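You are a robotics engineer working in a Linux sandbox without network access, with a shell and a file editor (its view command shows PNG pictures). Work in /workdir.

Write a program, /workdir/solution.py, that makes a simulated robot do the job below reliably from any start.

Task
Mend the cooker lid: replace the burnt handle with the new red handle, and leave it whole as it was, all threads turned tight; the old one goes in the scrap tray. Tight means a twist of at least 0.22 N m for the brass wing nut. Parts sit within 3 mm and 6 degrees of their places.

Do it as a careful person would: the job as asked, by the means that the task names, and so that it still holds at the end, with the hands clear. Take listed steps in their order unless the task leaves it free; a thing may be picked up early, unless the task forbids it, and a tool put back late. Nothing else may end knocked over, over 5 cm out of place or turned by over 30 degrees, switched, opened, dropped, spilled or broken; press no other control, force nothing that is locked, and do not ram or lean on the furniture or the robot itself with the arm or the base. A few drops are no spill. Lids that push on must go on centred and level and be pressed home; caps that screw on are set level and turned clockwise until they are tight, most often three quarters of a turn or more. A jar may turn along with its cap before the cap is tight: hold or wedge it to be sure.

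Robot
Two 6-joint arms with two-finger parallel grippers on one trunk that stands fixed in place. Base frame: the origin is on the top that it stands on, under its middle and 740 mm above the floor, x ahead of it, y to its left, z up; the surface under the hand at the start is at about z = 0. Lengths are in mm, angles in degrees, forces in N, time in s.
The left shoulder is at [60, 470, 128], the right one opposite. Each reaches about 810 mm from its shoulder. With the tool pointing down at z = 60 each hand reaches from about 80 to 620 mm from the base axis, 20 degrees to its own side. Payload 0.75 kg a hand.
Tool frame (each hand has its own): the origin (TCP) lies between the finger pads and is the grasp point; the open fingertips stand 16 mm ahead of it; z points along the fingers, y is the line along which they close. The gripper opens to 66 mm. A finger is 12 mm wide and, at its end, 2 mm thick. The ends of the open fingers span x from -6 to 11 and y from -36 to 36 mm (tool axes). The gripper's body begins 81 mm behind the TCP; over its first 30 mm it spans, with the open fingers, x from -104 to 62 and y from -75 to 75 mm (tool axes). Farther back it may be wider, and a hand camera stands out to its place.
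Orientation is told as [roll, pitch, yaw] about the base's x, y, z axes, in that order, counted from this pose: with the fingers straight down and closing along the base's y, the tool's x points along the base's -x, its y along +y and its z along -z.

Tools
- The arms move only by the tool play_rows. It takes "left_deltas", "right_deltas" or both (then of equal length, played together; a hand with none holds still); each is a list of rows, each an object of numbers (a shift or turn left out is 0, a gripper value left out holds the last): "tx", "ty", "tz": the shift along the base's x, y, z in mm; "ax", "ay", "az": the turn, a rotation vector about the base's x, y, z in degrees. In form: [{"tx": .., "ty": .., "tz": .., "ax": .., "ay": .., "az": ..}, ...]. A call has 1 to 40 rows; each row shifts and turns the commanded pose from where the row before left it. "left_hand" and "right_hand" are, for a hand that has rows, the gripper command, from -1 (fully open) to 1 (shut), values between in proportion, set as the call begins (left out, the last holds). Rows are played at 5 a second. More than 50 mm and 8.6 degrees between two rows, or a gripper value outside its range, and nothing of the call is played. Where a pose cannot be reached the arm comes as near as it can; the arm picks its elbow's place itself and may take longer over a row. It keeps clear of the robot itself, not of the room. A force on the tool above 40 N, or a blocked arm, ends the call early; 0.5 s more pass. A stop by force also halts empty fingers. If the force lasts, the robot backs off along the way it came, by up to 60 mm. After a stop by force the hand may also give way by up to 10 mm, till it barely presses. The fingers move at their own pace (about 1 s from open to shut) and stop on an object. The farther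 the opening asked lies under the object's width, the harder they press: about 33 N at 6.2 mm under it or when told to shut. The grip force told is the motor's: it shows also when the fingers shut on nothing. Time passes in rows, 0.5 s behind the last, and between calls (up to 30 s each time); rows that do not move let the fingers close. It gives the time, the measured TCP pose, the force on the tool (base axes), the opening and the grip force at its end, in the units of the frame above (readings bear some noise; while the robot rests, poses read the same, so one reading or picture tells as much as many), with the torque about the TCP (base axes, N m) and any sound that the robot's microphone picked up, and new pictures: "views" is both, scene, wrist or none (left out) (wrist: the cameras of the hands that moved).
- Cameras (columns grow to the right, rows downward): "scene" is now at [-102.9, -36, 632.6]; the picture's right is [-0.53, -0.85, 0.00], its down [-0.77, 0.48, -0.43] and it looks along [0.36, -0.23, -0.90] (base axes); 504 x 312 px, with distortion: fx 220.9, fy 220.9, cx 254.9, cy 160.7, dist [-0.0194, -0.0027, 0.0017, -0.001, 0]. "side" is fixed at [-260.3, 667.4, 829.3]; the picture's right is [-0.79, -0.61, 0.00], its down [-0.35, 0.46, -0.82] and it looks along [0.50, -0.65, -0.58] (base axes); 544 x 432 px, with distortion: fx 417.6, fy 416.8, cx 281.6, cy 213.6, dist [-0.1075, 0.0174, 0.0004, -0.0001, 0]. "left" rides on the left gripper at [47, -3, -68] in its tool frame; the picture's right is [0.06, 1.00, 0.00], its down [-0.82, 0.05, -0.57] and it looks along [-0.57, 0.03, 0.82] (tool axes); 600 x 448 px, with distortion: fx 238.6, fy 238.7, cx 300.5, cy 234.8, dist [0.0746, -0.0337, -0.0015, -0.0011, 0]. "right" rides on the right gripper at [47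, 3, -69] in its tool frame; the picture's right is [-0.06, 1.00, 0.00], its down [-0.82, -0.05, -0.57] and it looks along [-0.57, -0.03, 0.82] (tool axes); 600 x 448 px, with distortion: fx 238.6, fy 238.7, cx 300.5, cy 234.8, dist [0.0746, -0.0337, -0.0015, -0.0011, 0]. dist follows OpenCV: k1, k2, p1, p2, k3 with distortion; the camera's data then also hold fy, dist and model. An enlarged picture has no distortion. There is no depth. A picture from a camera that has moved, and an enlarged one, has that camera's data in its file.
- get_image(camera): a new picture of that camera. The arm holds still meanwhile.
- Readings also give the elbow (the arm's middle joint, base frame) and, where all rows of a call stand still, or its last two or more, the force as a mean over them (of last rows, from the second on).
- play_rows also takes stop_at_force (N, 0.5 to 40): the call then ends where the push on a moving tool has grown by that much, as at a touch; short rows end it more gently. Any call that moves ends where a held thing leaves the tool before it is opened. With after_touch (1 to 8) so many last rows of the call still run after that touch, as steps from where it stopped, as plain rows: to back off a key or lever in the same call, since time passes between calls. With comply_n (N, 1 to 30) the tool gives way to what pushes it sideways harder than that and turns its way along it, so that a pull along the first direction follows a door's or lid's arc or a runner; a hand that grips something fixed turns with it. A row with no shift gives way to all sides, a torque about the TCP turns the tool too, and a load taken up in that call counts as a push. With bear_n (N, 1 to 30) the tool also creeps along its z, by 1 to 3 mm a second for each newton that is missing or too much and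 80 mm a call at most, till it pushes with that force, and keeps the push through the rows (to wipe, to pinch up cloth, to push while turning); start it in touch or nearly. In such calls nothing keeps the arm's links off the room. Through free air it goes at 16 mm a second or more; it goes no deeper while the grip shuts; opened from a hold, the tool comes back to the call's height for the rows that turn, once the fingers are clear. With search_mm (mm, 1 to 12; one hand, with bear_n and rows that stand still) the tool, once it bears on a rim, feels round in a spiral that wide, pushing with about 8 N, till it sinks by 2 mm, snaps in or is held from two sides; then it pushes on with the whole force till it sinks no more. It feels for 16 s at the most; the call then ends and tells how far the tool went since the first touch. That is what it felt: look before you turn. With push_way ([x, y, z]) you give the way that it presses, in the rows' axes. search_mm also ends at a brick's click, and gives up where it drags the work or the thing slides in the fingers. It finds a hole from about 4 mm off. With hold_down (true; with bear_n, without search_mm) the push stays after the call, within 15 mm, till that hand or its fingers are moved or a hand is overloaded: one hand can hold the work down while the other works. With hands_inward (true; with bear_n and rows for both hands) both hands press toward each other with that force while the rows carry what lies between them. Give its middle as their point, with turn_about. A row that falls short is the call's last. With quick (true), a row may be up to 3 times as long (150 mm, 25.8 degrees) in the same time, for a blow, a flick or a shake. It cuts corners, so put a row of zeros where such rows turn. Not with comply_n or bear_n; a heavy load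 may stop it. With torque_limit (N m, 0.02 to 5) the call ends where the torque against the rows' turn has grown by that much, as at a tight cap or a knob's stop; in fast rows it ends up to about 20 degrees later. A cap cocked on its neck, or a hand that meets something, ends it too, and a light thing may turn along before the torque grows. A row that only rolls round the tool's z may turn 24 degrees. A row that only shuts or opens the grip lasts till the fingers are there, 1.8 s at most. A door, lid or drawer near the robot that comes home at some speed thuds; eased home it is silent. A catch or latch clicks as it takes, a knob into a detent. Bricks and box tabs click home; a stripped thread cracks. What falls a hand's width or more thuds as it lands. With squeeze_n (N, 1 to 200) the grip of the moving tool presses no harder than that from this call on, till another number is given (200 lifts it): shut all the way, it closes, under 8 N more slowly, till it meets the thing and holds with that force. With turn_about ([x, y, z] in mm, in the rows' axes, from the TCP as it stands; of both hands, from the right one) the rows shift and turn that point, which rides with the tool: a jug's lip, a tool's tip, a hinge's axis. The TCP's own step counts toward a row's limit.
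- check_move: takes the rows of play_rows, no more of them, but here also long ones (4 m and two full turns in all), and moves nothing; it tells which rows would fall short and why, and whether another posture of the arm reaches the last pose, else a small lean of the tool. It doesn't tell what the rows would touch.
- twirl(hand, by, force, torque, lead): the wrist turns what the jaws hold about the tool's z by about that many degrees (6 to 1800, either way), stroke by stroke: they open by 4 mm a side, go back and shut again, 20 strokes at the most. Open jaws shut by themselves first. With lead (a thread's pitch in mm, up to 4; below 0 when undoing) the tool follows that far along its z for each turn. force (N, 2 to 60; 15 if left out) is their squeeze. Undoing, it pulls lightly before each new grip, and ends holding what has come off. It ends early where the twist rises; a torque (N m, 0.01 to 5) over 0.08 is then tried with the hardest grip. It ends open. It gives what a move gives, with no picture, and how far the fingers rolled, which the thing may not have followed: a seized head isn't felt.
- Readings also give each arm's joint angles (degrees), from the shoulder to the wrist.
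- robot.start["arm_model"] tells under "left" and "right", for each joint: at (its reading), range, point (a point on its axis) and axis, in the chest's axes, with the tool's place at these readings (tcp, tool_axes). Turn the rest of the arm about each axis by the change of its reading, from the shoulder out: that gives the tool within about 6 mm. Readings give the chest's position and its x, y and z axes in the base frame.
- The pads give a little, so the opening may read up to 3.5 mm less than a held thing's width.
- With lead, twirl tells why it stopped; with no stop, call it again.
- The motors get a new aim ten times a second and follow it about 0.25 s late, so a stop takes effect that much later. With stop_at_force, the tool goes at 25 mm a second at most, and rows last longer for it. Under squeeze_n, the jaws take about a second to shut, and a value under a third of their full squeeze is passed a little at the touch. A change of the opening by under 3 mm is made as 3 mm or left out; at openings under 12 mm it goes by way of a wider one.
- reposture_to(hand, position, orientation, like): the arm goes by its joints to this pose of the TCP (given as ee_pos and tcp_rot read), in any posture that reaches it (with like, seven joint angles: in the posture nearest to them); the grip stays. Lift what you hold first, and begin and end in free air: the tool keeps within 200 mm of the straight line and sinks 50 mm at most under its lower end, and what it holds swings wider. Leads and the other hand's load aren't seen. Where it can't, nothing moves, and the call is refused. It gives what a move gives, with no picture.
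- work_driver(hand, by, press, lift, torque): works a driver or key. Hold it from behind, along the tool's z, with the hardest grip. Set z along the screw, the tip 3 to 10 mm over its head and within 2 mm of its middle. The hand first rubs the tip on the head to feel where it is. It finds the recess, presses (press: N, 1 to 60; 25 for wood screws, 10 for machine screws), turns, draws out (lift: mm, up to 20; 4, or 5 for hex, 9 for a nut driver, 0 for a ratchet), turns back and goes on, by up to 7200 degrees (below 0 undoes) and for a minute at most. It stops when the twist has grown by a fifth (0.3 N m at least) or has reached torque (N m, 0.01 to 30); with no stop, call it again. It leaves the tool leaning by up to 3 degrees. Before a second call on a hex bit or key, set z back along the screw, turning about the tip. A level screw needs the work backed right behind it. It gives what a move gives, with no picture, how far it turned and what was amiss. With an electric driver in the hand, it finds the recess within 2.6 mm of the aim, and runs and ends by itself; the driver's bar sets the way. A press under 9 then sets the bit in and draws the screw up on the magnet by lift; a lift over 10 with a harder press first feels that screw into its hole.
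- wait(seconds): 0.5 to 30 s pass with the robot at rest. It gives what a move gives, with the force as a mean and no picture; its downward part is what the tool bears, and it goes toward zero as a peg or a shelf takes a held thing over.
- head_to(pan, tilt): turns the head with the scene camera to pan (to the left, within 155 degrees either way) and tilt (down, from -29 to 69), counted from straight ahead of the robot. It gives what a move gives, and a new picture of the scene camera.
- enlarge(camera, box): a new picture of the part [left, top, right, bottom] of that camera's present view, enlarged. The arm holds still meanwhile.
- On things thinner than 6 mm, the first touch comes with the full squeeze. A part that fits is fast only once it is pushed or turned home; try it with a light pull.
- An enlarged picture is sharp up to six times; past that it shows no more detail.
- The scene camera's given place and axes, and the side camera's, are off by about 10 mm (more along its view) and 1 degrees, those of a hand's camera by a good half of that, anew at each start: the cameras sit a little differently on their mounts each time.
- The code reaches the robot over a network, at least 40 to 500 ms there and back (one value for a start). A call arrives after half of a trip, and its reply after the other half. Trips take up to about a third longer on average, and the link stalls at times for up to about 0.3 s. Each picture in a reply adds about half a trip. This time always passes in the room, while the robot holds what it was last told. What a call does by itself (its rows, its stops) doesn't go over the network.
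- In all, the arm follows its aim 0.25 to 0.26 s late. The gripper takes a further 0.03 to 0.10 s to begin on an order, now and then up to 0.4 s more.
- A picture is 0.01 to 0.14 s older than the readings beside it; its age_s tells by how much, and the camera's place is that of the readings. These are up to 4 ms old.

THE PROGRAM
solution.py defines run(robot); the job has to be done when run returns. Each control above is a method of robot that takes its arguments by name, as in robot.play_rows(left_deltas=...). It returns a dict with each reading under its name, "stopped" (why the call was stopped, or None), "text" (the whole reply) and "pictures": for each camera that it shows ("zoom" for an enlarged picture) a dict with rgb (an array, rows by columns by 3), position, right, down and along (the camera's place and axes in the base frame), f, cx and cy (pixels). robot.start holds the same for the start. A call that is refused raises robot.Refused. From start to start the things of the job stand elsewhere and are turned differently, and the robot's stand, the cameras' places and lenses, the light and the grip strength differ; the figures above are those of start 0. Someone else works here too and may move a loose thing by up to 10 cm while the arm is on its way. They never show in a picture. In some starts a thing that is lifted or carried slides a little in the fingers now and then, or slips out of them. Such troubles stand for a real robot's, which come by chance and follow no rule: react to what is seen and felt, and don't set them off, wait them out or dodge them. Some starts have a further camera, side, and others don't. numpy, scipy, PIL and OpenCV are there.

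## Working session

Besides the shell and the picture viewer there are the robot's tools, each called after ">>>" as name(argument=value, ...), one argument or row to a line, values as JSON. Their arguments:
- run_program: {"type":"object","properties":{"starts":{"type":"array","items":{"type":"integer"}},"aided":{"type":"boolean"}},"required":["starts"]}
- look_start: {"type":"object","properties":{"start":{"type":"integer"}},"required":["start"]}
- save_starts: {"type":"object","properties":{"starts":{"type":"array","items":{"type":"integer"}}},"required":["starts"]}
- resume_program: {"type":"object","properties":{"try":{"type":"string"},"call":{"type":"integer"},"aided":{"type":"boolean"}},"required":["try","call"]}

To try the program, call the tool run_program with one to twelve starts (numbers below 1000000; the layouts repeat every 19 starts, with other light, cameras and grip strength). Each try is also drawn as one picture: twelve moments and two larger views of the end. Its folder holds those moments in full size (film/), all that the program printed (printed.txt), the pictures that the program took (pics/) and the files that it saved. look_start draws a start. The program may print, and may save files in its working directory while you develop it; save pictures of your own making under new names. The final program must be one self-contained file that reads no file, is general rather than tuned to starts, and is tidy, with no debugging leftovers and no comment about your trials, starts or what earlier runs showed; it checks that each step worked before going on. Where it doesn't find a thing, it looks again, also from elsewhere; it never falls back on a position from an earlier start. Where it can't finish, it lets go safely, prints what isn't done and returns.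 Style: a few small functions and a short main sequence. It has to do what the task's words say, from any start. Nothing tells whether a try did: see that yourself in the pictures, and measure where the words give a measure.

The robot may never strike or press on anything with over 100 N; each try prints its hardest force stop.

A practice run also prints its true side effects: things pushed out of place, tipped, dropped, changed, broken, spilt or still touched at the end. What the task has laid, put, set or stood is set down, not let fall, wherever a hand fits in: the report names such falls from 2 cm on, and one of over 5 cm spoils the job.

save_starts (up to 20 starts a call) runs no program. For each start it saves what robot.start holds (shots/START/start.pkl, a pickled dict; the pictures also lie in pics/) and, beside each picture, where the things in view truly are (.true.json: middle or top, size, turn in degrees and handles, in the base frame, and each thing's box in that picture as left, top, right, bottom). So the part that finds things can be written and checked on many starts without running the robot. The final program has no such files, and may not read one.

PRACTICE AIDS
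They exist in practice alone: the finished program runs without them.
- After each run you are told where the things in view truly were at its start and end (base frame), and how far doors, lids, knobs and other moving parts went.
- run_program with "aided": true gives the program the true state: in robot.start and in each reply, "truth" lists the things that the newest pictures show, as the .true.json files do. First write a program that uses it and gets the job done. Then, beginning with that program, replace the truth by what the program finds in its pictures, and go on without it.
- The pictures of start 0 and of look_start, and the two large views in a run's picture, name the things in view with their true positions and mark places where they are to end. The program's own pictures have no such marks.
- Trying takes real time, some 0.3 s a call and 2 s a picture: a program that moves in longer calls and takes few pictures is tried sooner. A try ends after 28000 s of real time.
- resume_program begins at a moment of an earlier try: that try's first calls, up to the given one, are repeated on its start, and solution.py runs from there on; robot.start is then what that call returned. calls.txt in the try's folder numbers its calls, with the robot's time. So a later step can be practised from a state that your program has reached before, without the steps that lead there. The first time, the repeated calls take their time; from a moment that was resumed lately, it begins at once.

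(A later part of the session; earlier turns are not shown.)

```bash
cd /workdir; cat src/a_geom.py src/b_vision.py
```

```text
from itertools import product

import cv2
import numpy as np
from scipy.ndimage import gaussian_filter1d, map_coordinates
from scipy.spatial import ConvexHull
from scipy.spatial.transform import Rotation

# ---------------------------------------------------------------- poses (4 x 4, mm and degrees)


def frame(shift=(0, 0, 0), turn=(0, 0, 0)):
    """The pose with this origin and this rotation vector."""
    pose = np.eye(4)
    pose[:3, :3] = cv2.Rodrigues(np.radians(np.asarray(turn, float)))[0]
    pose[:3, 3] = shift
    return pose


def place(x=0.0, y=0.0, z=0.0, yaw=0.0):
    return frame((x, y, z), (0, 0, yaw))


def inverse(pose):
    return np.linalg.inv(pose)


def apply(pose, points):
    return np.asarray(points, float) @ pose[:3, :3].T + pose[:3, 3]


def gap(pose, goal):
    """The shift and the rotation vector that take a pose to a goal, in the outer axes."""
    turn = Rotation.from_matrix(goal[:3, :3] @ pose[:3, :3].T).as_rotvec(degrees=True)
    return np.r_[goal[:3, 3] - pose[:3, 3], turn]


def nudged(pose, step):
    """The pose after a step such as gap returns."""
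    moved = frame(pose[:3, 3] + step[:3], step[3:])
    moved[:3, :3] = moved[:3, :3] @ pose[:3, :3]
    return moved


def raised(pose, height):
    return place(z=height) @ pose


def yaw_of(pose):
    return np.degrees(np.arctan2(pose[1, 0], pose[0, 0]))


def tilt_of(pose):
    return np.degrees(np.arccos(min(1.0, abs(pose[2, 2]))))


def wrap(angle, period=360.0):
    return (angle + period / 2) % period - period / 2


def size(vector):
    return float(np.linalg.norm(vector))


# ---------------------------------------------------------------- fitting shapes to pictures


class Solid:
    """A convex body."""

    def __init__(self, corners):
        hull = ConvexHull(np.asarray(corners, float))
        self.corners, self.planes = hull.points, hull.equations
        pairs = [(a, b) for a, row in enumerate(hull.neighbors) for b in row if a < b]
        self.faces = np.array(pairs)
        self.edges = hull.points[[np.intersect1d(*hull.simplices[[a, b]]) for a, b in pairs]]

    def rim(self, eye, spacing):
        """Points on the outline seen from the eye, with the outward direction at each."""
        facing = self.planes[:, :3] @ eye + self.planes[:, 3] > 0
        ends = self.edges[facing[self.faces[:, 0]] != facing[self.faces[:, 1]]]
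        along = ends[:, 1] - ends[:, 0]
        counts = np.round(np.linalg.norm(along, axis=1) / spacing + 0.3).astype(int)
        which = np.repeat(np.arange(len(ends)), counts)
        share = (np.arange(len(which)) - np.r_[0, np.cumsum(counts)][which] + 0.5) / counts[which]
        points = ends[which, 0] + along[which] * share[:, None]
        out = np.cross(along[which], points - eye)
        out *= np.sign(np.sum(out * (points - self.corners.mean(0)), 1))[:, None]
        return points, out / np.linalg.norm(out, axis=1)[:, None]

    def covers(self, eye, points, depth=np.inf, margin=0.0):
        """Which sight lines to the points meet the body, within depth times their length."""
        rate = (points - eye) @ self.planes[:, :3].T
        at = (margin - self.planes[:, :3] @ eye - self.planes[:, 3]) / np.where(rate == 0, 1e-9, rate)
        enter = np.where(rate < 0, at, 0).max(1)
        return (enter < np.where(rate >= 0, at, np.inf).min(1)) & (enter < depth)


class Feature:
    """Bodies whose common outline, above a floor, shows as a step of at least `contrast` in a mix of log colours."""

    def __init__(self, solids, mix, contrast, spacing, floor=-np.inf):
        self.solids, self.mix, self.contrast, self.spacing, self.floor = solids, np.array(mix), contrast, spacing, floor
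        corners = np.vstack([solid.corners for solid in solids])
        self.middle, self.half = (corners.max(0) + corners.min(0)) / 2, np.ptp(corners, axis=0) / 2

    def rim(self, eye):
        found = []
        for solid in self.solids:
            points, out = solid.rim(eye, self.spacing)
            free = points[:, 2] > self.floor
            for other in self.solids:
                if other is not solid:
                    free &= ~other.covers(eye, points, margin=0.3 * self.spacing)
            found.append(np.c_[points, out][free])
        return np.hsplit(np.vstack(found), 2)


class Picture:
    """A camera's picture with its lens; points are given in the camera's own axes."""

    def __init__(self, data):
        self.rgb = data["rgb"].astype(np.float32)
        self.focal = np.array([data["f"], data.get("fy", data["f"])])
        self.centre = np.array([data["cx"], data["cy"]])
        self.dist = data.get("dist", np.zeros(5))
        self.size = np.array(self.rgb.shape[1::-1])
        self.pose = frame(data["position"])
        axes = np.column_stack([data["right"], data["down"], data["along"]])
        self.pose[:3, :3] = Rotation.from_matrix(axes).as_matrix()

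    def pixels(self, points):
        """Where the points show; those far outside the field land outside the picture."""
        k1, k2, p1, p2, k3 = self.dist
        x, y = (points[:, :2] / np.maximum(points[:, 2:], 1.0)).T
        r2 = np.minimum(x * x + y * y, 2.6)
        gain = 1 + r2 * (k1 + r2 * (k2 + r2 * k3))
        bent = np.c_[x * gain + 2 * p1 * x * y + p2 * (r2 + 2 * x * x),
                     y * gain + 2 * p2 * x * y + p1 * (r2 + 2 * y * y)]
        return bent * self.focal + self.centre

    def shows(self, pixels, border=3):
        return np.all((pixels > border) & (pixels < self.size - 1 - border), axis=-1)

    def box(self, point, span):
        """The part of the picture that shows a span in mm round a point."""
        half = np.clip(span / 2 * self.focal[0] / max(point[2], 1.0) / self.size[0], 0.085, 0.49) * self.size
        middle = np.clip(self.pixels(point[None])[0], half, self.size - half)
        return np.r_[middle - half, middle + half].round().astype(int).tolist()

    def edges(self, pixels, normals, feature, reach):
        """The offset to the feature's best edge along each normal, and whether there is one."""
        steps = np.arange(-reach - 5, reach + 5.1, 0.5)
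        across = normals[:, None, ::-1] * [1, -1] * np.array([-1.0, 0, 1])[:, None]
        probes = ((pixels[:, None] + across)[:, None] + normals[:, None, None] * steps[:, None, None]).T[::-1]
        colours = np.stack([map_coordinates(plane, probes, order=1, mode="nearest").mean(0).T
                            for plane in self.rgb.transpose(2, 0, 1)], axis=2)
        drop = -8 * gaussian_filter1d(np.log(colours + 10) @ feature.mix, 2.2, axis=1, order=1)
        peaks = (drop > feature.contrast) & (drop >= np.roll(drop, 1, 1)) & (drop >= np.roll(drop, -1, 1))
        merit = peaks * (abs(steps) <= reach) * np.minimum(drop, 3 * feature.contrast) * (1 - 0.5 * abs(steps) / reach)
        best = np.clip(merit.argmax(1), 7, len(steps) - 8)
        near = colours[np.arange(len(best))[:, None], best[:, None] + np.arange(-6, 7)]
        change = np.maximum(np.einsum("nsc,nc->ns", np.diff(near, axis=1), near[:, -2] - near[:, 1]), 1e-6) ** 2
        return steps[best] + change @ np.arange(-2.75, 3, 0.5) / change.sum(1), merit.max(1) > 0


def match(picture, feature, pose, hiding, reach):
    """Outline points of a feature at this pose, their edge pixels and normals, and which were found.

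    The pose and those of the hiding bodies are in the camera's axes; reach is in mm.
    """
    points, out = feature.rim(inverse(pose)[:3, 3])
    seen = apply(pose, points)
    pixels = picture.pixels(seen)
    free = picture.shows(pixels) & (seen[:, 2] > 20)
    for solid, at in hiding:
        back = inverse(at)
        free &= ~solid.covers(back[:3, 3], apply(back, seen), depth=0.995, margin=0.7)
    points, out, seen, pixels = points[free], out[free], seen[free], pixels[free]
    if not len(points):
        return points, pixels, pixels, np.zeros(0, bool)
    along = picture.pixels(seen + 1e-4 * np.cross(out @ pose[:3, :3].T, seen)) - pixels
    normals = along[:, ::-1] * [1, -1] / np.linalg.norm(along, axis=1)[:, None]
    normals *= np.sign(np.sum((picture.pixels(apply(pose, points + 0.1 * out)) - pixels) * normals, 1))[:, None]
    reach = np.clip(reach * picture.focal[0] / np.median(seen[:, 2]), 2.5, 45)
    offset, good = picture.edges(pixels, normals, feature, reach)
    return points, pixels + normals * offset[:, None], normals, good


def fit(guess, spread, views, reaches):
    """Adjust numbers with a prior covariance until the views' outlines lie on the pictures' edges.

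    views(numbers) lists (picture, feature, pose, hiding). Returns the numbers, their covariance
    and, for each view, how many outline points lie on an edge and how many are in sight.
    """
    numbers, prior = np.array(guess, float), np.linalg.inv(spread)
    for reach in reaches:
        matches = [match(*view, reach) for view in views(numbers)]

        def misfit(trial):
            return np.concatenate([
                np.sum((picture.pixels(apply(pose, points)) - pixels) * normals, 1)
                for (picture, _, pose, _), (points, pixels, normals, _) in zip(views(trial), matches)])

        good = np.concatenate([found[3] for found in matches])
        error = misfit(numbers)
        slopes = np.column_stack([(misfit(numbers + 0.01 * unit) - error) / 0.01 for unit in np.eye(len(numbers))])
        step = np.zeros(len(numbers))
        for _ in range(12):
            left = error + slopes @ step
            scale = max(0.6, 1.5 * np.median(abs(left[good]))) if good.any() else 1.0
            weights = good / (scale ** 2 + left ** 2) / 4
            known = slopes.T @ (slopes * weights[:, None]) + prior
            step = -np.linalg.solve(known, slopes.T @ (weights * error) + prior @ (numbers - guess))
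        numbers += step
    hits = np.split(good & (abs(error + slopes @ step) < 1.5), np.cumsum([len(found[3]) for found in matches])[:-1])
    return numbers, np.linalg.inv(known), np.array([(hit.sum(), len(hit)) for hit in hits])


def share(hits):
    return np.sum(hits[..., 0]) / max(np.sum(hits[..., 1]), 5)
```

```bash
cd /workdir; cat src/c_shapes.py src/d_arm.py
```

```text
# ---------------------------------------------------------------- the parts
# The lid's frame stands on the table under the inner stud, with x toward the outer stud.
# A handle's frame is at the foot of its end hole, a nut's at the foot of its bore (x along the wings).


def prism(half_outline, low, high):
    return Solid([(x, side * y, z) for x, y in half_outline for side in (-1, 1) for z in (low, high)])


def cylinder(x, y, radius, low, high, sides=16):
    angles = np.arange(sides) * 2 * np.pi / sides
    return Solid([(x + radius * np.cos(a), y + radius * np.sin(a), z) for a in angles for z in (low, high)])


def wing(side):
    outline = [(5.5, 2), (12.8, 4.9), (17.7, 12.4), (16.85, 19.55), (11, 19.55), (5.5, 8.5)]
    return Solid([(side * x, y, z) for x, z in outline for y in (-1.8, 1.8)])


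def finger(side, whole):
    corners = [(x, y, 16) for x in (-1.6, 8.4) for y in (0, 1.5)]
    if whole:
        corners += [(x, y, -44) for x in (-23.2, 20.2) for y in (5.9, 28.6)]
        corners += [(x, y, -65) for x in (-31, 20) for y in (8, 60)]
    else:
        corners += [(x, y, -14) for x in (-12.4, 14.3) for y in (2.95, 15.1)]
    return Solid([(x, side * y, z) for x, y, z in corners])


RED, BRASS, BLUE, GREY, DARK = (1, -1, 0), (0, 1, -1), (0, -1, 1), (-1, 0, 1), (-0.3, -0.5, -0.2)
STUDS, SEAT_Z, STUD_TOP, BOARD_TOP, TRAY_FLOOR = (0.0, 60.0), 50.0, 74.0, 14.1, 4.0
NUT_SEAT_Z, NUT_FREE_Z = 66.0, 72.2

BOARD = Feature([prism([(-174.1, 117.1), (84.2, 117.1)], -0.7, BOARD_TOP)], RED, 0.15, 10)
BUTTON = Feature([cylinder(-80, -50.1, 7.9, 39.7, 41.1)], RED, 0.3, 3)
SCREWS = [Feature([cylinder(x, y, 3.8, BOARD_TOP, 16.4, 12)], GREY, 0.2, 2) for x in (-163.8, 74) for y in (-107, 107)]
STUD = Feature([Solid(np.vstack([cylinder(0, 0, 3, 66, 73).corners, cylinder(0, 0, 2, 66, STUD_TOP).corners]))],
               (-1, 1, 0), 0.25, 0.7, floor=69)
NUT = Feature([cylinder(0, 0, 6.85, 0, 8.7, 24), wing(-1), wing(1)], BRASS, 0.25, 1.5)
BAR = [prism([(-17.9, 14.9), (77, 14.9)], 0, 16), prism([(76, 12.2), (150, 15.7), (171.5, 12.7)], 0.5, 14)]
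NEW_BAR, OLD_BAR = Feature(BAR, RED, 0.3, 4), Feature(BAR, (0, 0, -1), 0.25, 4)
HOLES = Feature([cylinder(x, 0, 3.85, 15.99, 16, 12) for x in STUDS], (-1, 0, 0), 0.3, 1.5)
TRAY = Feature([prism([(-120, 45), (-115, 50), (115, 50), (120, 45)], 1, 30)], BLUE, 0.2, 8)
FINGERS = {side: finger(side, True) for side in (-1, 1)}
FINGER_ENDS = {side: Feature([finger(side, False)], DARK, 0.25, 1) for side in (-1, 1)}


class Part:
    """A thing of the job: its outlines, the spot and span for a close look, and where it was last seen."""

    def __init__(self, name, features, focus, span, turns=(0,)):
        self.name, self.features, self.focus, self.span, self.turns = name, features, focus, span, turns
        self.pose = self.held = None

# ---------------------------------------------------------------- the arms

DOWN, TCP = frame(turn=(0, 180, 0)), np.eye(4)
TRAVEL_Z = 135.0
CLOSE, NEAR, FAR = (4, 3, 2, 1, 0.7), (9, 7, 4, 2, 1, 0.7), (18, 14, 10, 7, 4, 2, 1)


class Trouble(Exception):
    """A step that could not be done."""


class Arm:
    """One arm. It makes up for its joints' friction and learns from its camera where its hand truly is.

    Goals are true poses, of the tool or of the frame `held` that rides with it.
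    """

    JOINTS = [0, 1, 3, 4, 5, 6]

    def __init__(self, robot, side):
        self.robot, self.side = robot, side
        model, chest = robot.start["arm_model"][side], np.array(robot.start["chest position"])
        self.points = np.array(model["point"])[self.JOINTS] + chest
        self.axes = np.array(model["axis"])[self.JOINTS]
        self.axes /= np.linalg.norm(self.axes, axis=1)[:, None]
        self.zero, self.limits = np.array(model["at"])[self.JOINTS], np.array(model["range"])[self.JOINTS]
        self.tool = frame(chest + model["tcp"])
        self.tool[:3, :3] = Rotation.from_matrix(np.transpose(model["tool_axes"])).as_matrix()
        self.clockwise = -np.sign(self.axes[5, 2])
        self.note(robot.start)
        self.view = Picture(robot.start["pictures"][side])
        self.eye = self.mount = inverse(self.forward(self.angles)[0]) @ self.view.pose
        self.errors, self.spread = np.zeros(9), np.diag([2.0] * 6 + [10.0] * 3) ** 2
        self.aim, self.learned, self.anchored = self.angles.copy(), np.zeros((2, 6)), False
        self.load, self.landmarks = None, []

    def forward(self, angles, held=TCP):
        """The pose at these joint angles, and how it changes with each of them."""
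        pose, lines = np.eye(4), []
        for point, axis, angle in zip(self.points, self.axes, angles - self.zero):
            lines.append((apply(pose, point), pose[:3, :3] @ axis))
            turn = frame(turn=axis * angle)
            turn[:3, 3] = point - turn[:3, :3] @ point
            pose = pose @ turn
        pose = pose @ self.tool @ held
        points, axes = np.swapaxes(lines, 0, 1)
        return pose, np.c_[np.radians(np.cross(axes, pose[:3, 3] - points)), axes].T

    def solve(self, goal, angles, held=TCP, free=1.0, weights=np.ones(6)):
        """The joint angles, near these, at which the free joints come nearest to a pose."""
        for _ in range(40):
            pose, slopes = self.forward(angles, held)
            slopes = slopes * free * weights[:, None]
            step = np.linalg.solve(slopes.T @ slopes + 0.01 * np.eye(6), slopes.T @ (gap(pose, goal) * weights))
            angles = angles + step * min(1, 20 / max(abs(step).max(), 1e-9))
            if abs(step).max() < 0.002:
                break
        return angles

    def note(self, reply):
        self.reply, side = reply, self.side
        read = frame(reply[f"{side}_ee_pos"])
        read[:3, :3] = Rotation.from_euler("xyz", reply[f"{side}_tcp_rot"], degrees=True).as_matrix()
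        self.angles = self.solve(read @ DOWN, np.array(reply[f"{side}_joint angles"])[self.JOINTS])
        self.width, self.push = reply[f"{side}_gripper_width"], reply[f"{side}_wrist_force"][2]

    def pose(self, held=TCP, errors=None):
        errors = self.errors if errors is None else errors
        return frame(errors[6:]) @ self.forward(self.angles + errors[:6], held)[0]

    def angles_for(self, goal, held=TCP):
        """The joint angles for a goal, with the elbow up and the last joint within half a turn."""
        goal, away = frame(-self.errors[6:]) @ goal, (goal @ inverse(held))[:3, 3] - self.points[0]
        angles = np.array([np.degrees(np.arctan2(away[1], away[0])) * self.axes[0, 2], 0, 90, 0, 90, 0])
        angles[5] = -self.clockwise * gap(self.forward(angles, held)[0], goal)[5]
        angles = self.solve(goal, angles, held) - self.errors[:6]
        angles[5] = wrap(angles[5])
        return angles

    def reach(self, pose):
        return size((pose[:3, 3] - self.points[0])[:2])

    def lead(self, angles, way):
        """How far the aims must lie from the joints to move each this way (-1 or 1) or to hold it (0)."""
        far = (self.reach(self.forward(angles)[0]) - 450) / 100
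        sag = np.array([0, -1.25 - 0.32 * far, -0.55, 0, 0.15, 0])
        friction = np.array([0.17, 1.16 + 0.21 * far, 0.5, 0.05, 0.27, 0.28])
        return sag + way * friction + ((1 - way) * self.learned[0] + (1 + way) * self.learned[1]) / 2

    def play(self, aims, **options):
        """Send rows that take the commanded pose through these joint aims."""
        poses = [self.forward(aim)[0] for aim in [self.aim] + list(aims)]
        rows = []
        for step in map(gap, poses, poses[1:]):
            roll = size(step[:5]) < 0.01
            count = int(max(size(step[:3]) / 48, size(step[3:]) / (23.5 if roll else 8.4))) + 1
            rows += [dict(zip(("tx", "ty", "tz", "ax", "ay", "az"), (step / count).tolist()))] * count
        self.aim = aims[-1]
        for first in range(0, len(rows), 40):
            self.note(self.robot.play_rows(**{f"{self.side}_deltas": rows[first:first + 40]}, **options))
            if self.reply["stopped"]:
                debug("stopped", self.reply["stopped"])  #D
                self.aim, self.anchored = self.angles + self.lead(self.angles, 0), False
                break

    def anchor(self, aim):
        """Go to a joint aim outright: only this tells where the commanded pose is after a stop."""
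        pose = self.forward(aim)[0] @ DOWN
        turn = Rotation.from_matrix(pose[:3, :3]).as_euler("xyz", degrees=True)
        self.note(self.robot.reposture_to(hand=self.side, position=pose[:3, 3].tolist(), orientation=turn.tolist(),
                                          like=np.insert(aim, 2, 0).tolist()))
        self.aim, self.anchored = aim, True

    def drive(self, angles, pace=30.0, learn=True, **options):
        """Take the joints straight to these angles, at about `pace` mm a row."""
        step = angles - self.angles
        way = np.sign(step) * (abs(step) > 0.03)
        count = int(size(abs(self.forward(angles)[1][:3] * step).sum(1)) / 1.4 / pace + abs(step[5]) / 8.2) + 1
        path = np.linspace(self.angles, angles, count + 1)[1:]
        self.play([point + self.lead(point, way) for point in path], **options)
        self.spread[:6, :6] += np.diag(0.015 * np.minimum(abs(step), 30)) ** 2
        if learn and self.anchored and abs(self.push) < 4.5:
            surprise = self.aim - self.angles - self.lead(self.angles, way)
            self.learned = np.clip(self.learned + 0.7 * surprise * [way < 0, way > 0], -0.8, 0.8)

    def move(self, goal, held=TCP, **options):
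        self.drive(self.angles_for(goal, held), **options)

    def ease(self, goal, held=TCP, rise=True, **options):
        """A step of a few mm by the wrist and, if it is to rise or sink, the shoulder; the tool leans a little."""
        angles = self.solve(frame(-self.errors[6:]) @ goal, self.angles + self.errors[:6], held,
                            np.array([0, rise, 0, 1, 1, 1]), np.array([1, 1, rise, 0.1, 0.1, 3]))
        self.drive(angles - self.errors[:6], **options)

    def settle(self, goal, held=TCP, sideways=0.6, upright=1.2):
        for _ in range(8):
            miss = gap(self.pose(held), goal)
            if self.push > 12:
                raise Trouble(f"something is in the way of the {self.side} hand")
            if size(miss[:2]) > 5 or abs(miss[2]) > 12 or size(miss[3:5]) > 2:
                self.move(goal, held)
            elif size(miss[:2]) > sideways or abs(miss[2]) > upright or abs(miss[5]) > sideways:
                self.ease(goal, held, abs(miss[2]) > upright)
            else:
                break
        debug("settled", _, gap(self.pose(held), goal))  #D

    def spin(self, angle, pace=23.0, **options):
        """Turn the last joint alone, clockwise from above."""
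        step = np.array([0, 0, 0, 0, 0, angle * self.clockwise])
        self.play(np.linspace(self.aim, self.aim + step, int(abs(angle) / pace) + 2)[1:], **options)

    def stir(self, radius):
        """Lead the fingertips round a small spiral and back by the wrist, while the other joints keep their push."""
        middle, turns = self.aim.copy(), np.linspace(0, 6 * np.pi, 25)
        middle[3:5] = (self.angles + self.lead(self.angles, 0))[3:5]
        swing = (radius / 3.7 + np.array([0.05, 0.27])) * np.sin(turns / 6)[:, None] ** 2
        self.play(middle + np.pad(swing * np.c_[np.cos(turns), np.sin(turns)], ((0, 0), (3, 1))))

    def grip(self, width):
        """Open to a width, or shut on 0; the joints are relieved of side loads meanwhile."""
        aim = self.angles + self.lead(self.angles, 0)
        self.play([aim] * (2 if width else 5), **{f"{self.side}_hand": 1 - width / 33})

    def rise(self):
        """Go straight up to the height for travel."""
        if self.pose()[2, 3] < TRAVEL_Z - 10:
            self.drive(self.solve(raised(self.forward(self.angles)[0], TRAVEL_Z - self.pose()[2, 3]), self.angles))
        if not self.anchored:
            self.anchor(self.angles + self.lead(self.angles, 0))

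    def travel(self, goal, held=TCP):
        """Go up, across and down to a goal."""
        self.rise()
        self.move(raised(goal, max(0.0, TRAVEL_Z - (goal @ inverse(held))[2, 3])), held)
        self.move(goal, held)

    def park(self):
        """Go out of the way, to the arm's own side."""
        self.rise()
        spot = frame((300, np.sign(self.points[0, 1]) * 520, 230)) @ DOWN
        self.anchor(self.solve(spot, np.array([0.0, 0, 90, 0, 90, 0])))

    def shoot(self, point=None, span=60.0):
        """A picture from the hand's camera, placed truly: its whole view, or a span in mm round a point."""
        if point is None:
            self.note(self.robot.wait(seconds=0.5))
            picture = self.view = Picture(self.robot.get_image(camera=self.side)["pictures"][self.side])
        else:
            box = self.view.box(apply(inverse(self.pose(self.eye)), point), span)
            picture = Picture(self.robot.enlarge(camera=self.side, box=box)["pictures"]["zoom"])
        picture.pose = self.pose(self.eye)
        return picture

    def fingers(self):
        return [(FINGERS[side], inverse(self.eye) @ place(y=side * self.width / 2)) for side in (-1, 1)]

    def calibrate(self):
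        """Find the camera's place on the hand from the fingers' outlines at two openings."""
        shots = []
        for width in (24, 66):
            self.grip(width)
            self.note(self.robot.wait(seconds=0.6))
            shots.append((self.shoot(apply(self.pose(), (3, 0, 4)), 100), self.width))

        def views(step):
            back = inverse(nudged(self.mount, step))
            return [(picture, FINGER_ENDS[side], back @ place(y=side * width / 2), ())
                    for picture, width in shots for side in (-1, 1)]

        spread = np.diag([8.0] * 3 + [0.6] * 3) ** 2
        fits = [fit([0, 0, back, 0, 0, 0], spread, views, (8, 8, 5, 3, 1.5, 0.8, 0.5)) for back in (0, -12, 12)]
        step, _, hits = max(fits, key=lambda result: result[2][:, 0].sum())
        debug("calibrated", self.side, step, hits.tolist())  #D
        self.eye = nudged(self.mount, step)
        return share(hits) > 0.5

    def look(self, pictures, things, loose=(), reaches=CLOSE, shift=(0, 0)):
        """Fit the arm's errors, and the numbers of a loose thing with the given spreads, to pictures.

        things(numbers) lists (feature, pose in the room). Returns all numbers, their covariance
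        and the hits for each of those features, then for each landmark.
        """
        hiding = self.fingers()
        if self.load:
            hiding += [(solid, inverse(self.eye) @ self.load.held) for solid in self.load.features[0].solids]

        def views(numbers):
            back = inverse(self.pose(self.eye, numbers[:9]))
            return [(picture, feature, back @ pose, hiding)
                    for feature, pose in things(numbers[9:]) + self.landmarks for picture in pictures]

        spread = np.diag(np.r_[[0.15] * 6, [0.7] * 3, loose]) ** 2
        spread[:9, :9] += self.spread
        guess = np.r_[self.errors + np.r_[np.zeros(6), shift, 0], np.zeros(len(loose))]
        numbers, spread, hits = fit(guess, spread, views, reaches)
        return numbers, spread, hits.reshape(-1, len(pictures), 2).sum(1)

    def believe(self, numbers, spread):
        self.errors, self.spread = numbers[:9], spread[:9, :9]
```

```bash
cd /workdir; cat src/e_find.py; cat solution.py
```

```text
# ---------------------------------------------------------------- finding things

HEAD_VIEWS = ((-10, 60), (-35, 55), (15, 55), (-10, 45))
LYING, FIXED, ON_STUD = (8, 8, 0.01, 0.01, 0.01, 6), (0.01,) * 6, (0.01, 0.01, 1.5, 0.01, 0.01, 20)
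FREE, GRIPPED = (3, 3, 2, 4, 4, 5), (3, 0.5, 2, 2, 8, 2)


def guesses(picture, feature, base, near, radius):
    """Poses at height `base` whose footprint is filled with the feature's colour, best first."""
    middle, half = feature.middle, feature.half
    cell = np.clip(half[1] / 5, 1.5, 4.0)
    ticks = np.arange(-radius - half[0] - 30, radius + half[0] + 30, cell)
    xs, ys = np.meshgrid(near[0] + ticks, near[1] + ticks)
    seen = apply(inverse(picture.pose), np.c_[xs.ravel(), ys.ravel(), np.full(xs.size, base + middle[2])])
    pixels = picture.pixels(seen).astype(np.float32).reshape(*xs.shape, 2)
    shown = picture.shows(pixels) & (seen[:, 2] > 20).reshape(xs.shape)
    if not shown.any():
        return []
    colour = cv2.remap((np.log(picture.rgb + 10) @ feature.mix).astype(np.float32), pixels, None, cv2.INTER_LINEAR)
    filled = np.where(shown, np.clip(((colour - np.median(colour[shown])) / feature.contrast - 1) / 3, 0, 1), 0.4)
    offsets = np.arange(-int((size(half) + 20) / cell), int((size(half) + 20) / cell) + 1) * cell
    offsets = np.stack(np.meshgrid(offsets, offsets), -1)
    yaws, scores = np.arange(0, 180, 5), []
    for yaw in yaws:
        outside = (abs(offsets @ place(yaw=yaw)[:2, :2]) - half[:2]).max(-1)
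        inner, outer = (outside > -20) & (outside <= 0), (outside > 3) & (outside < 18)
        scores.append(cv2.filter2D(filled, -1, inner / inner.sum() - outer / outer.sum()))
    best, found = np.max(scores, 0) * (np.hypot(xs - near[0], ys - near[1]) < radius), []
    while len(found) < 3 and best.max() > 0.25:
        at = np.unravel_index(best.argmax(), best.shape)
        found.append(place(xs[at], ys[at], base, yaws[np.argmax([score[at] for score in scores])]) @ place(-middle[0]))
        best[np.hypot(xs - xs[at], ys - ys[at]) < 1.5 * half[0]] = 0
    return found


def confirm(picture, features, guess, hiding=()):
    """How well a lying thing fits the picture near a guess, whichever way round, and its pose."""
    back, pivot, results = inverse(picture.pose), frame(features[0].middle), []
    for yaw in range(0, 360, 90):
        start = guess @ pivot @ place(yaw=yaw)

        def views(step):
            return [(picture, feature, back @ nudged(start, step) @ inverse(pivot), hiding) for feature in features]

        step, _, hits = fit(np.zeros(6), np.diag([8.0, 8.0, 5.0, 1.5, 1.5, 6.0]) ** 2, views, (12, 8, 4, 2, 1))
        pose = nudged(start, step) @ inverse(pivot)
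        results.append((np.mean([share(row) for row in hits]), place(*pose[:2, 3], guess[2, 3], yaw_of(pose))))
    return max(results, key=lambda result: result[0])


def survey(robot, part):
    """Find a part on the table with the head's camera, turning the head if need be."""
    for pan, tilt in HEAD_VIEWS:
        view = Picture(robot.head_to(pan=pan, tilt=tilt)["pictures"]["scene"])
        for guess in guesses(view, part.features[0], 0.0, (250, -80), 400):
            box = view.box(apply(inverse(view.pose) @ guess, part.features[0].middle), 360 + 160 * (part.name == "lid"))
            merit, pose = confirm(Picture(robot.enlarge(camera="scene", box=box)["pictures"]["zoom"]), part.features, guess)
            debug("survey", part.name, merit, pose[:3, 3], yaw_of(pose))  #D
            if merit > 0.65:
                part.pose = pose
                return
    raise Trouble(f"the {part.name} is not to be seen")


def overlook(arm, point, height, short):
    """Hold the hand over a point, short of it by so much or more, and pointing at it."""
    bearing = np.degrees(np.arctan2(*(point - arm.points[0])[1::-1]))
    short = max(short, arm.reach(frame(point)) - 450)
    lean = -np.degrees(np.arctan2(short, height))
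    arm.travel(place(*point, bearing) @ frame((-short, 0, height), (0, lean, 0)) @ DOWN)


def lock_on(arm, lid):
    """Point a hand at the lid and teach it where the lid is."""
    arm.landmarks = [(feature, lid.pose) for feature in lid.features + SCREWS]
    for height, short in ((200, 0), (160, 40), (240, 80)):
        overlook(arm, apply(lid.pose, BOARD.middle), height, short)
        pictures = [arm.shoot()]
        for shift in sorted(product((0, -22, 22, -44, 44), repeat=2), key=size):
            numbers, spread, hits = arm.look(pictures, lambda _: [], reaches=FAR, shift=shift)
            debug("lock on", shift, hits.tolist(), numbers)  #D
            if share(hits) > 0.65:
                return arm.believe(numbers, spread)
    raise Trouble(f"the {arm.side} hand's camera does not find the lid")


def locate(arm, part):
    """Find a part on the table with the hand's camera, near the place where it was last seen."""
    middle = apply(part.pose, part.features[0].middle)
    for height, short in ((190, 0), (240, 50)):
        overlook(arm, middle, height, short)
        view = arm.shoot()
        for guess in guesses(view, part.features[0], 0.0, middle, 160):
            merit, pose = confirm(view, part.features, guess, arm.fingers())
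            debug("locate", part.name, merit, pose[:3, 3], yaw_of(pose))  #D
            if merit > 0.55:
                part.pose = pose
                return
    raise Trouble(f"the {arm.side} hand's camera does not find the {part.name}")


def bearings(arm, *spots):
    """Refresh where the hand is from the landmarks, with a close look at these spots."""
    pictures = [arm.shoot()] + [arm.shoot(spot, 40) for spot in spots]
    before = arm.pose()  #D
    numbers, spread, hits = arm.look(pictures, lambda _: [])
    if share(hits) > 0.5:
        arm.believe(numbers, spread)
    debug("bearings: hand moved", gap(before, arm.pose()), hits.tolist())  #D


def best_of(attempt, choices):
    """The first result with a good merit (its first item), or else the best."""
    results = []
    for choice in choices:
        results.append(attempt(choice))
        if results[-1][0] > 0.72:
            break
    return max(results, key=lambda result: result[0])


def sight(arm, part, spreads, reaches=CLOSE):
    """Measure a part where it should be, and the hand's own place with it."""
    pictures = [arm.shoot(), arm.shoot(apply(part.pose, part.focus), part.span)]

    def attempt(yaw):
        guess = part.pose @ place(yaw=yaw)
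        numbers, spread, hits = arm.look(
            pictures, lambda step: [(feature, nudged(guess, step)) for feature in part.features], spreads, reaches)
        debug("sight", part.name, yaw, "hand moved", gap(arm.pose(), arm.pose(errors=numbers[:9]))[:3], "thing", numbers[9:], hits.tolist())  #D
        return share(hits[:len(part.features)]), nudged(guess, numbers[9:]), (numbers, spread)

    merit, pose, errors = best_of(attempt, part.turns)
    if merit < 0.55:
        raise Trouble(f"the {part.name} is not where it should be")
    part.pose = pose
    arm.believe(*errors)


def in_hand(arm, spreads):
    """Measure how the hand holds its load."""
    part = arm.load
    pictures = [arm.shoot(), arm.shoot(apply(arm.pose(part.held), part.focus), part.span)]

    def attempt(yaw):
        def held(step):
            return nudged(TCP, step) @ part.held @ place(yaw=yaw)

        def views(step):
            return [(picture, feature, inverse(arm.eye) @ held(step), arm.fingers())
                    for picture in pictures for feature in part.features]

        step, _, hits = fit(np.zeros(6), np.diag(spreads) ** 2, views, NEAR)
        debug("in hand", part.name, yaw, arm.width, step, hits.tolist())  #D
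        return share(hits), held(step)

    merit, held = best_of(attempt, part.turns[:3])
    if merit < 0.5 or arm.width < 8:
        raise Trouble(f"the {part.name} is not in the hand as it should be")
    part.held = held


exec(open('/workdir/xhead.py').read())
def run(robot):
    job=begin(robot,'025_start17','H'); robot=job.robot
    nut=job.nuts[0]; stud=job.lid.pose
    arm=job.arm_for(stud); corner=place(*nut.pose[:2,3],BOARD_TOP,yaw_of(nut.pose))
    def pick():
        nut.pose=facing(arm,place(*nut.pose[:2,3],BOARD_TOP,yaw_of(nut.pose)),HUB_GRIP,0)
        approach(arm,nut,HUB_GRIP,LYING,25); grasp(arm,nut,HUB_GRIP,LYING,0.6); lift(arm,20,BY_HUB)
    pick()
    for test,stir in [(TCP,0),(TCP,0),(place(0.7,0),0),(place(0,0.7),0),(place(-1.2,0),0),(place(0,-1.2),0),(place(1.7,0),2),(place(0,1.7),2),(frame(turn=(4,0,0)),0),(frame(turn=(0,7,0)),0)]:
        debug('=== test',gap(TCP,test),stir)
        t=start_thread(arm,stud,test,stir); debug('RESULT',t,[l for l in arm.reply['text'].split('\n') if 'sound' in l or 'heard' in l]); truth(robot)
        if t:
            arm.grip(0); arm.spin(-330)
        lift(arm,20,BY_HUB)
        slid=gap(inverse(HUB_GRIP),nut.held)
        if size(slid[3:5])>4 or size(slid[:2])>3:
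            debug('regrip',slid); set_down(arm,facing(arm,corner,HUB_GRIP,0)); pick()
    print(arm.reply['text'])
```

```bash
cd /workdir; cat src/f_task.py
```

```text
# ---------------------------------------------------------------- gripping and setting down

OPENING = 46.0


def approach(arm, part, grip, spreads, opening=OPENING):
    """Bring the open fingers round a part, looking at it on the way."""
    arm.travel(raised(part.pose @ grip, 32))
    arm.grip(opening)
    sight(arm, part, spreads, NEAR)
    arm.settle(raised(part.pose @ grip, 32), sideways=1.5, upright=6)
    arm.move(raised(part.pose @ grip, 2), pace=10)


def grasp(arm, part, grip, spreads, upright=1.8):
    """Look at a part between the open fingers, centre on it and shut them."""
    sight(arm, part, spreads)
    arm.settle(part.pose @ grip, sideways=0.8, upright=upright)
    arm.grip(0)
    debug("gripped", part.name, part.pose[2, 3], "width", arm.width, gap(part.pose @ grip, arm.pose()))  #D
    if arm.width < 8:
        raise Trouble(f"the fingers miss the {part.name}")
    arm.load, part.held = part, inverse(arm.pose()) @ part.pose


def lift(arm, height, spreads=GRIPPED):
    arm.move(raised(arm.pose(), height), pace=4)
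    in_hand(arm, spreads)


def release(arm):
    arm.load.pose = arm.pose(arm.load.held)
    arm.grip(arm.width + 12)
    arm.load = None


def set_down(arm, spot):
    """Take the load to a spot, lower it until it stands and let go."""
    part = arm.load
    arm.travel(raised(spot, 30), part.held)
    in_hand(arm, GRIPPED)
    bearings(arm)
    arm.move(raised(spot, 3), part.held, pace=10)
    arm.settle(raised(spot, -0.5), part.held, sideways=3, upright=0.8)
    release(arm)
    sight(arm, part, FREE)
    debug("set down", part.name, part.pose[:3, 3], yaw_of(part.pose), tilt_of(part.pose))  #D
    arm.move(raised(arm.pose(), 50), pace=15)


# ---------------------------------------------------------------- the wing nuts

NUT_GRIP, HUB_GRIP = place(0, 0.5, 20.5, 90) @ DOWN, place(0.8, 0, 17.3) @ DOWN
BY_HUB = (1.5, 0.3, 1.5, 1, 4, 4)


def facing(arm, pose, grip, last_joint):
    """A half-turn-symmetric thing's pose, the way round that puts the last joint nearest to an angle."""
    return min((pose, pose @ place(yaw=180)),
               key=lambda way: abs(arm.angles_for(way @ grip)[5] * arm.clockwise - last_joint))


def wind_back(arm, nut, turned):
    """Let go after a stroke and turn back by half a turn."""
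    arm.grip(OPENING)
    arm.load, nut.pose = None, nut.pose @ place(z=-turned / 360, yaw=180 - turned)
    arm.spin(-np.sign(turned) * 180)


def unscrew(arm, nut):
    """Turn a nut off its stud, half a turn at a time, and lift it."""
    nut.pose = facing(arm, nut.pose, NUT_GRIP, 80)
    approach(arm, nut, NUT_GRIP, ON_STUD)
    height = max(NUT_SEAT_Z, nut.pose[2, 3] - 1.5)
    while True:
        grasp(arm, nut, NUT_GRIP, ON_STUD)
        turned = -90 - arm.angles[5] * arm.clockwise
        height -= turned / 360
        if height > NUT_FREE_Z + 0.05:
            break
        arm.spin(turned)
        wind_back(arm, nut, turned)
    arm.spin(turned - 75)
    nut.pose = nut.pose @ place(z=0.5, yaw=75 - turned)
    lift(arm, 25)


def start_thread(arm, stud, test=TCP, stir=2):
    """Set the held nut on a stud and give it a first long turn; returns whether the thread holds it."""
    nut = arm.load
    top = stud @ place(z=NUT_FREE_Z) @ test
    top = top @ place(yaw=arm.angles_for(top @ HUB_GRIP)[5] * arm.clockwise + 160)
    arm.travel(raised(top, 24) @ place(0, 5), nut.held)
    in_hand(arm, BY_HUB)
    slid = gap(inverse(HUB_GRIP), nut.held)
    debug("slid", slid)  #D
    held = nudged(inverse(HUB_GRIP), slid * [1, 1, 1, 0, 0, 0])
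    arm.landmarks.append((STUD, stud))
    bearings(arm, top[:3, 3])
    arm.landmarks.pop()
    arm.move(raised(top, 8), held, pace=10)
    arm.settle(raised(top, 5), held, sideways=0.5)
    arm.ease(raised(top, 2.8), held)
    arm.settle(raised(top, 2.8), held, sideways=0.3, upright=2)
    arm.ease(raised(top, -1.5), held, learn=False)
    debug("on stud", gap(top, arm.pose(held)), arm.reply[arm.side + "_wrist_force"])  #D
    if stir: arm.stir(stir)
    debug("stirred", gap(top, arm.pose(held)), arm.reply[arm.side + "_wrist_force"])  #D
    turned = 160 - arm.angles[5] * arm.clockwise
    nut.pose = stud @ place(z=NUT_FREE_Z, yaw=yaw_of(inverse(stud) @ arm.pose(nut.held)))
    arm.spin(turned)
    debug("turned", turned, gap(top, arm.pose(held)), arm.reply[arm.side + "_wrist_force"], arm.reply[arm.side + "_torque"])  #D
    before = arm.pose()
    arm.ease(raised(before, 6), learn=False)
    debug("pulled", gap(before, arm.pose()), arm.reply[arm.side + "_wrist_force"])  #D
    return turned if gap(before, arm.pose())[2] < 3 else 0


def corner_for(arm, lid, taken):
    """The free corner of the board that this arm reaches best, as a nut's pose."""
    spots = [lid @ place(BOARD.middle[0] + x * 115, y * 78, BOARD_TOP, -56 * x * y) for x in (-1, 1) for y in (-1, 1)]
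    spot = min((spot for spot in spots if all(size(gap(spot, nut)[:3]) > 60 for nut in taken)),
               key=lambda spot: abs(arm.reach(spot) - 350))
    return facing(arm, spot, NUT_GRIP, arm.angles[5] * arm.clockwise)


# ---------------------------------------------------------------- the handles

OPEN_SPACE = frame((230, -260, 190)) @ DOWN


def handle_grip(along, lean):
    """The tool's pose on a handle, leaning to its far end, with the camera looking at the holes."""
    return frame((along, 0, 2), (0, lean, 0)) @ place(-8.4, 0, 16, 180) @ DOWN


def best_grip(arm, poses):
    """The grip nearest to upright and to the middle that serves a handle at all these poses."""
    def cost(choice):
        total = abs(choice[0] - 75) / 30 + choice[1] / 10
        for pose in poses:
            tool = pose @ handle_grip(*choice)
            elbow = arm.angles_for(raised(tool, TRAVEL_Z - tool[2, 3]))[2]
            total += max(0, 45 - elbow) / 3 + max(0, 160 - size(tool[:2, 3])) / 5
        return total

    choice = min(product(range(45, 151, 15), range(0, 26, 5)), key=cost)
    debug("grip", choice, cost(choice))  #D
    return handle_grip(*choice)


def pick_handle(arm, handle, goal, spreads):
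    """Grip a handle so that it can be taken to a goal, and lift it."""
    grip = best_grip(arm, [handle.pose, goal])
    last_joint = arm.angles_for(handle.pose @ grip)[5] * arm.clockwise
    skew = frame(grip[:3, 3]) @ place(yaw=last_joint - np.clip(last_joint, -166, 166)) @ frame(-grip[:3, 3])
    approach(arm, handle, skew @ grip, spreads)
    grasp(arm, handle, skew @ grip, spreads)
    handle.held = handle.held @ skew
    lift(arm, 36)


def swing_round(arm, goal):
    """Turn the load for a goal where there is room for it."""
    arm.rise()
    angles = arm.angles_for(OPEN_SPACE)
    for angles[5] in (arm.angles[5], arm.angles_for(goal, arm.load.held)[5]):
        arm.drive(angles)


def seat_handle(arm, seat):
    """Bring the holes of the held handle over the studs, feel them in and lower it to its seat."""
    handle, middle = arm.load, place(np.mean(STUDS))
    arm.travel(raised(seat, 34), handle.held)
    for shift in sorted(product((0, -1.8, 1.8), repeat=2), key=size):
        goal = seat @ middle @ place(*shift)
        in_hand(arm, GRIPPED)
        for height in (30, 27):
            bearings(arm)
            arm.settle(raised(goal, height), handle.held @ middle, sideways=0.4)
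        arm.ease(raised(goal, 19), handle.held @ middle, learn=False)
        in_hand(arm, GRIPPED)
        holes = apply(inverse(seat) @ arm.pose(handle.held), [(stud, 0, 0) for stud in STUDS])
        debug("holes", holes.ravel())  #D
        if holes[:, 2].max() < STUD_TOP - SEAT_Z - 1.7:
            break
        arm.move(raised(goal, 30), handle.held @ middle)
    else:
        raise Trouble("the red handle does not go onto the studs")
    for height in (10, 2, -3):
        arm.move(raised(seat @ middle, height), handle.held @ middle, pace=5, learn=False)
        debug("lowered", gap(seat @ middle, arm.pose(handle.held @ middle)), arm.reply["right_wrist_force"])  #D
    release(arm)
    sight(arm, handle, (1, 1, 3, 2, 2, 1))
    debug("seated", gap(seat, handle.pose))  #D
    arm.move(raised(arm.pose(), 50), pace=15)


def bed_in(arm, tray):
    """The pose for a handle in the middle of the tray, with its far end toward the arm."""
    ways = [tray.pose @ place(z=TRAY_FLOOR, yaw=yaw) @ place(-OLD_BAR.middle[0]) for yaw in (0, 180)]
    return max(ways, key=arm.reach)


# ---------------------------------------------------------------- the job


class Job:
    def __init__(self, robot):
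        self.robot, self.arms = robot, {side: Arm(robot, side) for side in ("right", "left")}
        self.active = None
        self.lid = Part("lid", [BOARD, BUTTON], BOARD.middle, 400)
        self.tray = Part("scrap tray", [TRAY], TRAY.middle, 300)
        self.old = Part("burnt handle", [OLD_BAR], (50, 0, 8), 180)
        self.new = Part("red handle", [NEW_BAR, HOLES], (30, 0, 16), 110)
        self.nuts = {stud: Part("wing nut", [NUT], NUT.middle, 55, (0, 22, -22, 45, -45, 68, -68, 90)) for stud in STUDS}

    def arm_for(self, pose):
        """The arm nearer to a pose, ready for work, with the other out of its way."""
        return self.use(min(self.arms.values(), key=lambda arm: arm.reach(pose)))

    def use(self, arm):
        if self.active not in (None, arm):
            self.active.park()
        if self.active is not arm:
            arm.park()
        self.active = arm
        if not arm.landmarks:
            arm.calibrate()
            lock_on(arm, self.lid)
        return arm

    def look_around(self):
        for arm in self.arms.values():
            arm.park()
        for part in (self.lid, self.tray, self.new):
            survey(self.robot, part)
        self.old.pose = self.lid.pose @ place(z=SEAT_Z)
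        for stud, nut in self.nuts.items():
            nut.pose = self.lid.pose @ place(stud, 0, NUT_SEAT_Z)

    def take_off(self, stud):
        nut = self.nuts[stud]
        arm = self.arm_for(nut.pose)
        unscrew(arm, nut)
        set_down(arm, corner_for(arm, self.lid.pose, [other.pose for other in self.nuts.values()]))

    def scrap(self):
        arm = self.use(self.arms["right"])
        locate(arm, self.tray)
        sight(arm, self.tray, LYING)
        bed = bed_in(arm, self.tray)
        pick_handle(arm, self.old, bed, FIXED)
        set_down(arm, bed)

    def fetch(self):
        arm, seat = self.use(self.arms["right"]), self.lid.pose @ place(z=SEAT_Z)
        locate(arm, self.new)
        pick_handle(arm, self.new, seat, LYING)
        swing_round(arm, seat)
        seat_handle(arm, seat)
```

```bash
cd /workdir; cat devlog.py; cat v.py; ls runs | tail -20; head -60 runs/026_start17/dbg.txt | cut -c1-220
```

```text
import pickle, numpy as np, time
class Logged:
    def __init__(s,robot):
        s._r=robot; s.Refused=robot.Refused; s.start=robot.start; s.n=0; s.time=0; s.tag=None
        s.f=open('log.pkl','wb'); s.put('start',{},robot.start)
    def put(s,name,kw,r):
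        pickle.dump(dict(n=s.n,name=name,kw=kw,tag=s.tag,r=r),s.f); s.f.flush()
    def __getattr__(s,name):
        def call(**kw):
            r=getattr(s._r,name)(**kw); s.n+=1; s.time=r.get('time',s.time); s.put(name,kw,r); return r
        return call
import sys
exec(open('/workdir/xhead.py').read())
# v.py RUN START COLS WIDTH calls...
L=loadlog(sys.argv[1],sys.argv[2]); ims=[];lab=[]
for e in L:
    if str(e['n']) in sys.argv[5:]:
        for c,p in e['r'].get('pictures',{}).items(): ims.append((255*(p['rgb']/255)**0.8).astype(np.uint8)); lab.append(f"{e['n']} {c}")
montage(ims,int(sys.argv[3]),int(sys.argv[4]),labels=lab)
016_start16
016_start19
016_start2
016_start4
016_start7
017_start0
017_start16
017_start7
018_start0
018_start16
018_start17
018_start7
019_start17
020_start17
021_start17
022_start17
023_start17
024_start17
025_start17
026_start17
#432 sight wing nut 0 hand moved [-0.83  0.63  1.  ] thing [-1.17  1.13 -0.   -0.   -0.   -0.33] [[128, 160], [12, 18], [0, 0], [0, 0], [4, 8], [0, 0], [0, 0]]
#432 settled 0 [ 1.12 -0.55 -2.26 -0.16 -0.4  -0.39]
#436 sight wing nut 0 hand moved [ 0.66  0.02 -0.49] thing [ 1.42 -0.51  0.   -0.    0.   -0.09] [[118, 152], [4, 15], [0, 0], [0, 0], [6, 10], [0, 0], [0, 0]]
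#440 settled 4 [ 0.7  -0.12 -0.01 -0.23 -0.17  0.26]
#441 gripped wing nut 14.1 width 12.8 [-0.9   0.72  0.01  0.42  0.29 -0.06]
#445 in hand wing nut 0 12.8 [ 0.73  0.11 -0.07  0.25  0.68 -0.09] [[54, 58], [34, 58]]
#445 === test [0. 0. 0. 0. 0. 0.] 0
#451 in hand wing nut 0 12.8 [ 0.17  0.04 -0.43  0.06  0.15  0.24] [[51, 59], [46, 59]]
#451 slid [-0.14 -0.11 -0.5   0.51  0.35  0.09]
#454 bearings: hand moved [ 0.38 -0.94  0.96 -0.23 -0.25  0.37] [[33, 37], [0, 0], [0, 0], [0, 0], [14, 14], [0, 0], [26, 26]]
#457 settled 2 [ 0.22 -0.07  0.17 -0.07  0.02  0.37]
#466 settled 7 [-0.39 -0.31  0.57 -0.21 -0.31 -0.03]
#467 on stud [ 0.34 -0.1   0.23  0.18  0.51  0.13] [-3.0, 4.2, 1.9]
#467 stirred [ 0.34 -0.1   0.23  0.18  0.51  0.13] [-3.0, 4.2, 1.9]
#469 turned 319.32 [ 0.78 -0.32 -0.77  0.33  0.52 41.33] [-1.8, 1.2, 4.8] [0.18, 0.02, 0.05]
#470 pulled [-0.1 -0.1 -0.  -0.  -0.  -0.1] [3.8, -8.0, -11.7]
#470 RESULT 319.32 []
#471 truth [([300.0, 75.0, 81.0], -17.0, 0), ([221.0, 220.0, 24.0], 36.0, 0)]
#478 in hand wing nut 0 12.1 [ -0.06  -0.37  -1.47  -0.09   2.52 -17.15] [[38, 62], [22, 62]]
#478 in hand wing nut 22 12.1 [-0.65  0.16  0.08 -0.48 -0.19  0.11] [[44, 51], [43, 51]]
#478 === test [0. 0. 0. 0. 0. 0.] 0
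#484 in hand wing nut 0 12.1 [-0.04  0.05  0.29  0.34 -0.25 -0.04] [[45, 51], [38, 51]]
#484 slid [ -0.97   0.15  -0.13   0.38  -0.03 -21.84]
#487 bearings: hand moved [-0.04  0.06  0.3  -0.03 -0.01  0.03] [[32, 36], [0, 0], [0, 0], [0, 0], [0, 0], [11, 14], [0, 0]]
#489 settled 1 [ 0.2   0.23  0.73 -0.01 -0.17 -0.  ]
#494 settled 4 [-0.27  0.11 -0.77 -0.09 -0.29 -0.2 ]
#495 on stud [-0.03 -0.41 -0.04  0.09  0.28 -0.09] [-0.2, 1.3, 3.0]
#495 stirred [-0.03 -0.41 -0.04  0.09  0.28 -0.09] [-0.2, 1.3, 3.0]
#497 turned 319.7 [ 0.18 -0.34 -1.04  0.6   0.22 40.8 ] [-2.5, 2.7, 2.2] [0.08, 0.0, 0.02]
#498 pulled [-0.1 -0.   0.1 -0.  -0.  -0.1] [4.1, -9.1, -13.0]
#498 RESULT 319.7 []
#499 truth [([300.0, 75.0, 81.0], -17.0, 0), ([221.0, 220.0, 24.0], 36.0, 0)]
#506 in hand wing nut 0 11.9 [-0.45 -0.07 -0.21 -0.34  0.54  0.44] [[42, 51], [40, 51]]
#506 === test [0.7 0.  0.  0.  0.  0. ] 0
#512 in hand wing nut 0 11.9 [ 0.07  0.06  0.02  0.14 -0.08 -0.14] [[46, 51], [34, 51]]
#512 slid [ -1.2    0.2   -0.31   0.09   0.39 -21.54]
#515 bearings: hand moved [ 0.05  0.11  0.09 -0.06 -0.06 -0.07] [[32, 36], [0, 0], [0, 0], [0, 0], [0, 0], [11, 14], [4, 4]]
#518 settled 2 [ 0.19 -0.26  0.85 -0.21 -0.37  0.05]
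#521 settled 2 [ 0.19  0.01 -0.85 -0.3  -0.38  0.25]
#522 on stud [ 0.14 -0.81  1.45  0.33  0.29 -0.05] [-1.5, 2.6, 5.0]
#522 stirred [ 0.14 -0.81  1.45  0.33  0.29 -0.05] [-1.5, 2.6, 5.0]
#524 turned 319.95 [ 1.06 -0.37 -0.86  0.72  0.07 40.65] [-2.6, 4.9, 2.0] [0.0, -0.09, 0.01]
#525 pulled [-0.1   0.   -0.    0.08 -0.06 -0.4 ] [4.3, -4.9, -5.6]
#525 RESULT 319.95 []
#526 truth [([300.0, 75.0, 81.0], -20.0, 0), ([221.0, 220.0, 24.0], 36.0, 0)]
#533 in hand wing nut 0 12.1 [-0.97 -0.13 -0.42 -0.54 -0.33  1.85] [[48, 60], [46, 60]]
#533 === test [0.  0.7 0.  0.  0.  0. ] 0
#539 in hand wing nut 0 12.1 [ 0.02  0.04 -0.01 -0.06  0.3   0.09] [[42, 60], [39, 60]]
#539 in hand wing nut 22 12.1 [-0.12 -0.    0.39 -0.05  0.05  0.29] [[10, 31], [10, 31]]
#539 in hand wing nut -22 12.1 [ -0.08  -0.     0.07   0.51  -0.04 -12.63] [[17, 56], [12, 56]]
#539 slid [ -2.18   0.27  -0.74  -0.49   0.26 -19.6 ]
#542 bearings: hand moved [ 0.05  0.1  -0.17 -0.02  0.    0.06] [[31, 35], [0, 0], [0, 0], [0, 0], [0, 0], [11, 14], [8, 8]]
#546 settled 3 [-0.13  0.34  0.71 -0.01  0.28  0.24]
#549 settled 2 [-0.05  0.1   0.1  -0.17  0.04 -0.26]
#550 on stud [-0.4  -0.72  1.39  0.09 -0.16 -0.14] [-0.2, -0.4, 1.2]
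#550 stirred [-0.4  -0.72  1.39  0.09 -0.16 -0.14] [-0.2, -0.4, 1.2]
#552 turned 320.04 [-0.41 -0.51 -0.8   0.58 -0.12 40.36] [-0.4, 0.4, 0.9] [0.08, -0.05, 0.05]
#553 pulled [-0.1  -0.1  -0.    0.08 -0.06 -0.2 ] [3.3, -4.8, -14.4]
#553 RESULT 320.04 []
#554 truth [([300.0, 75.0, 81.0], -20.0, 0), ([221.0, 220.0, 24.0], 36.0, 0)]
```

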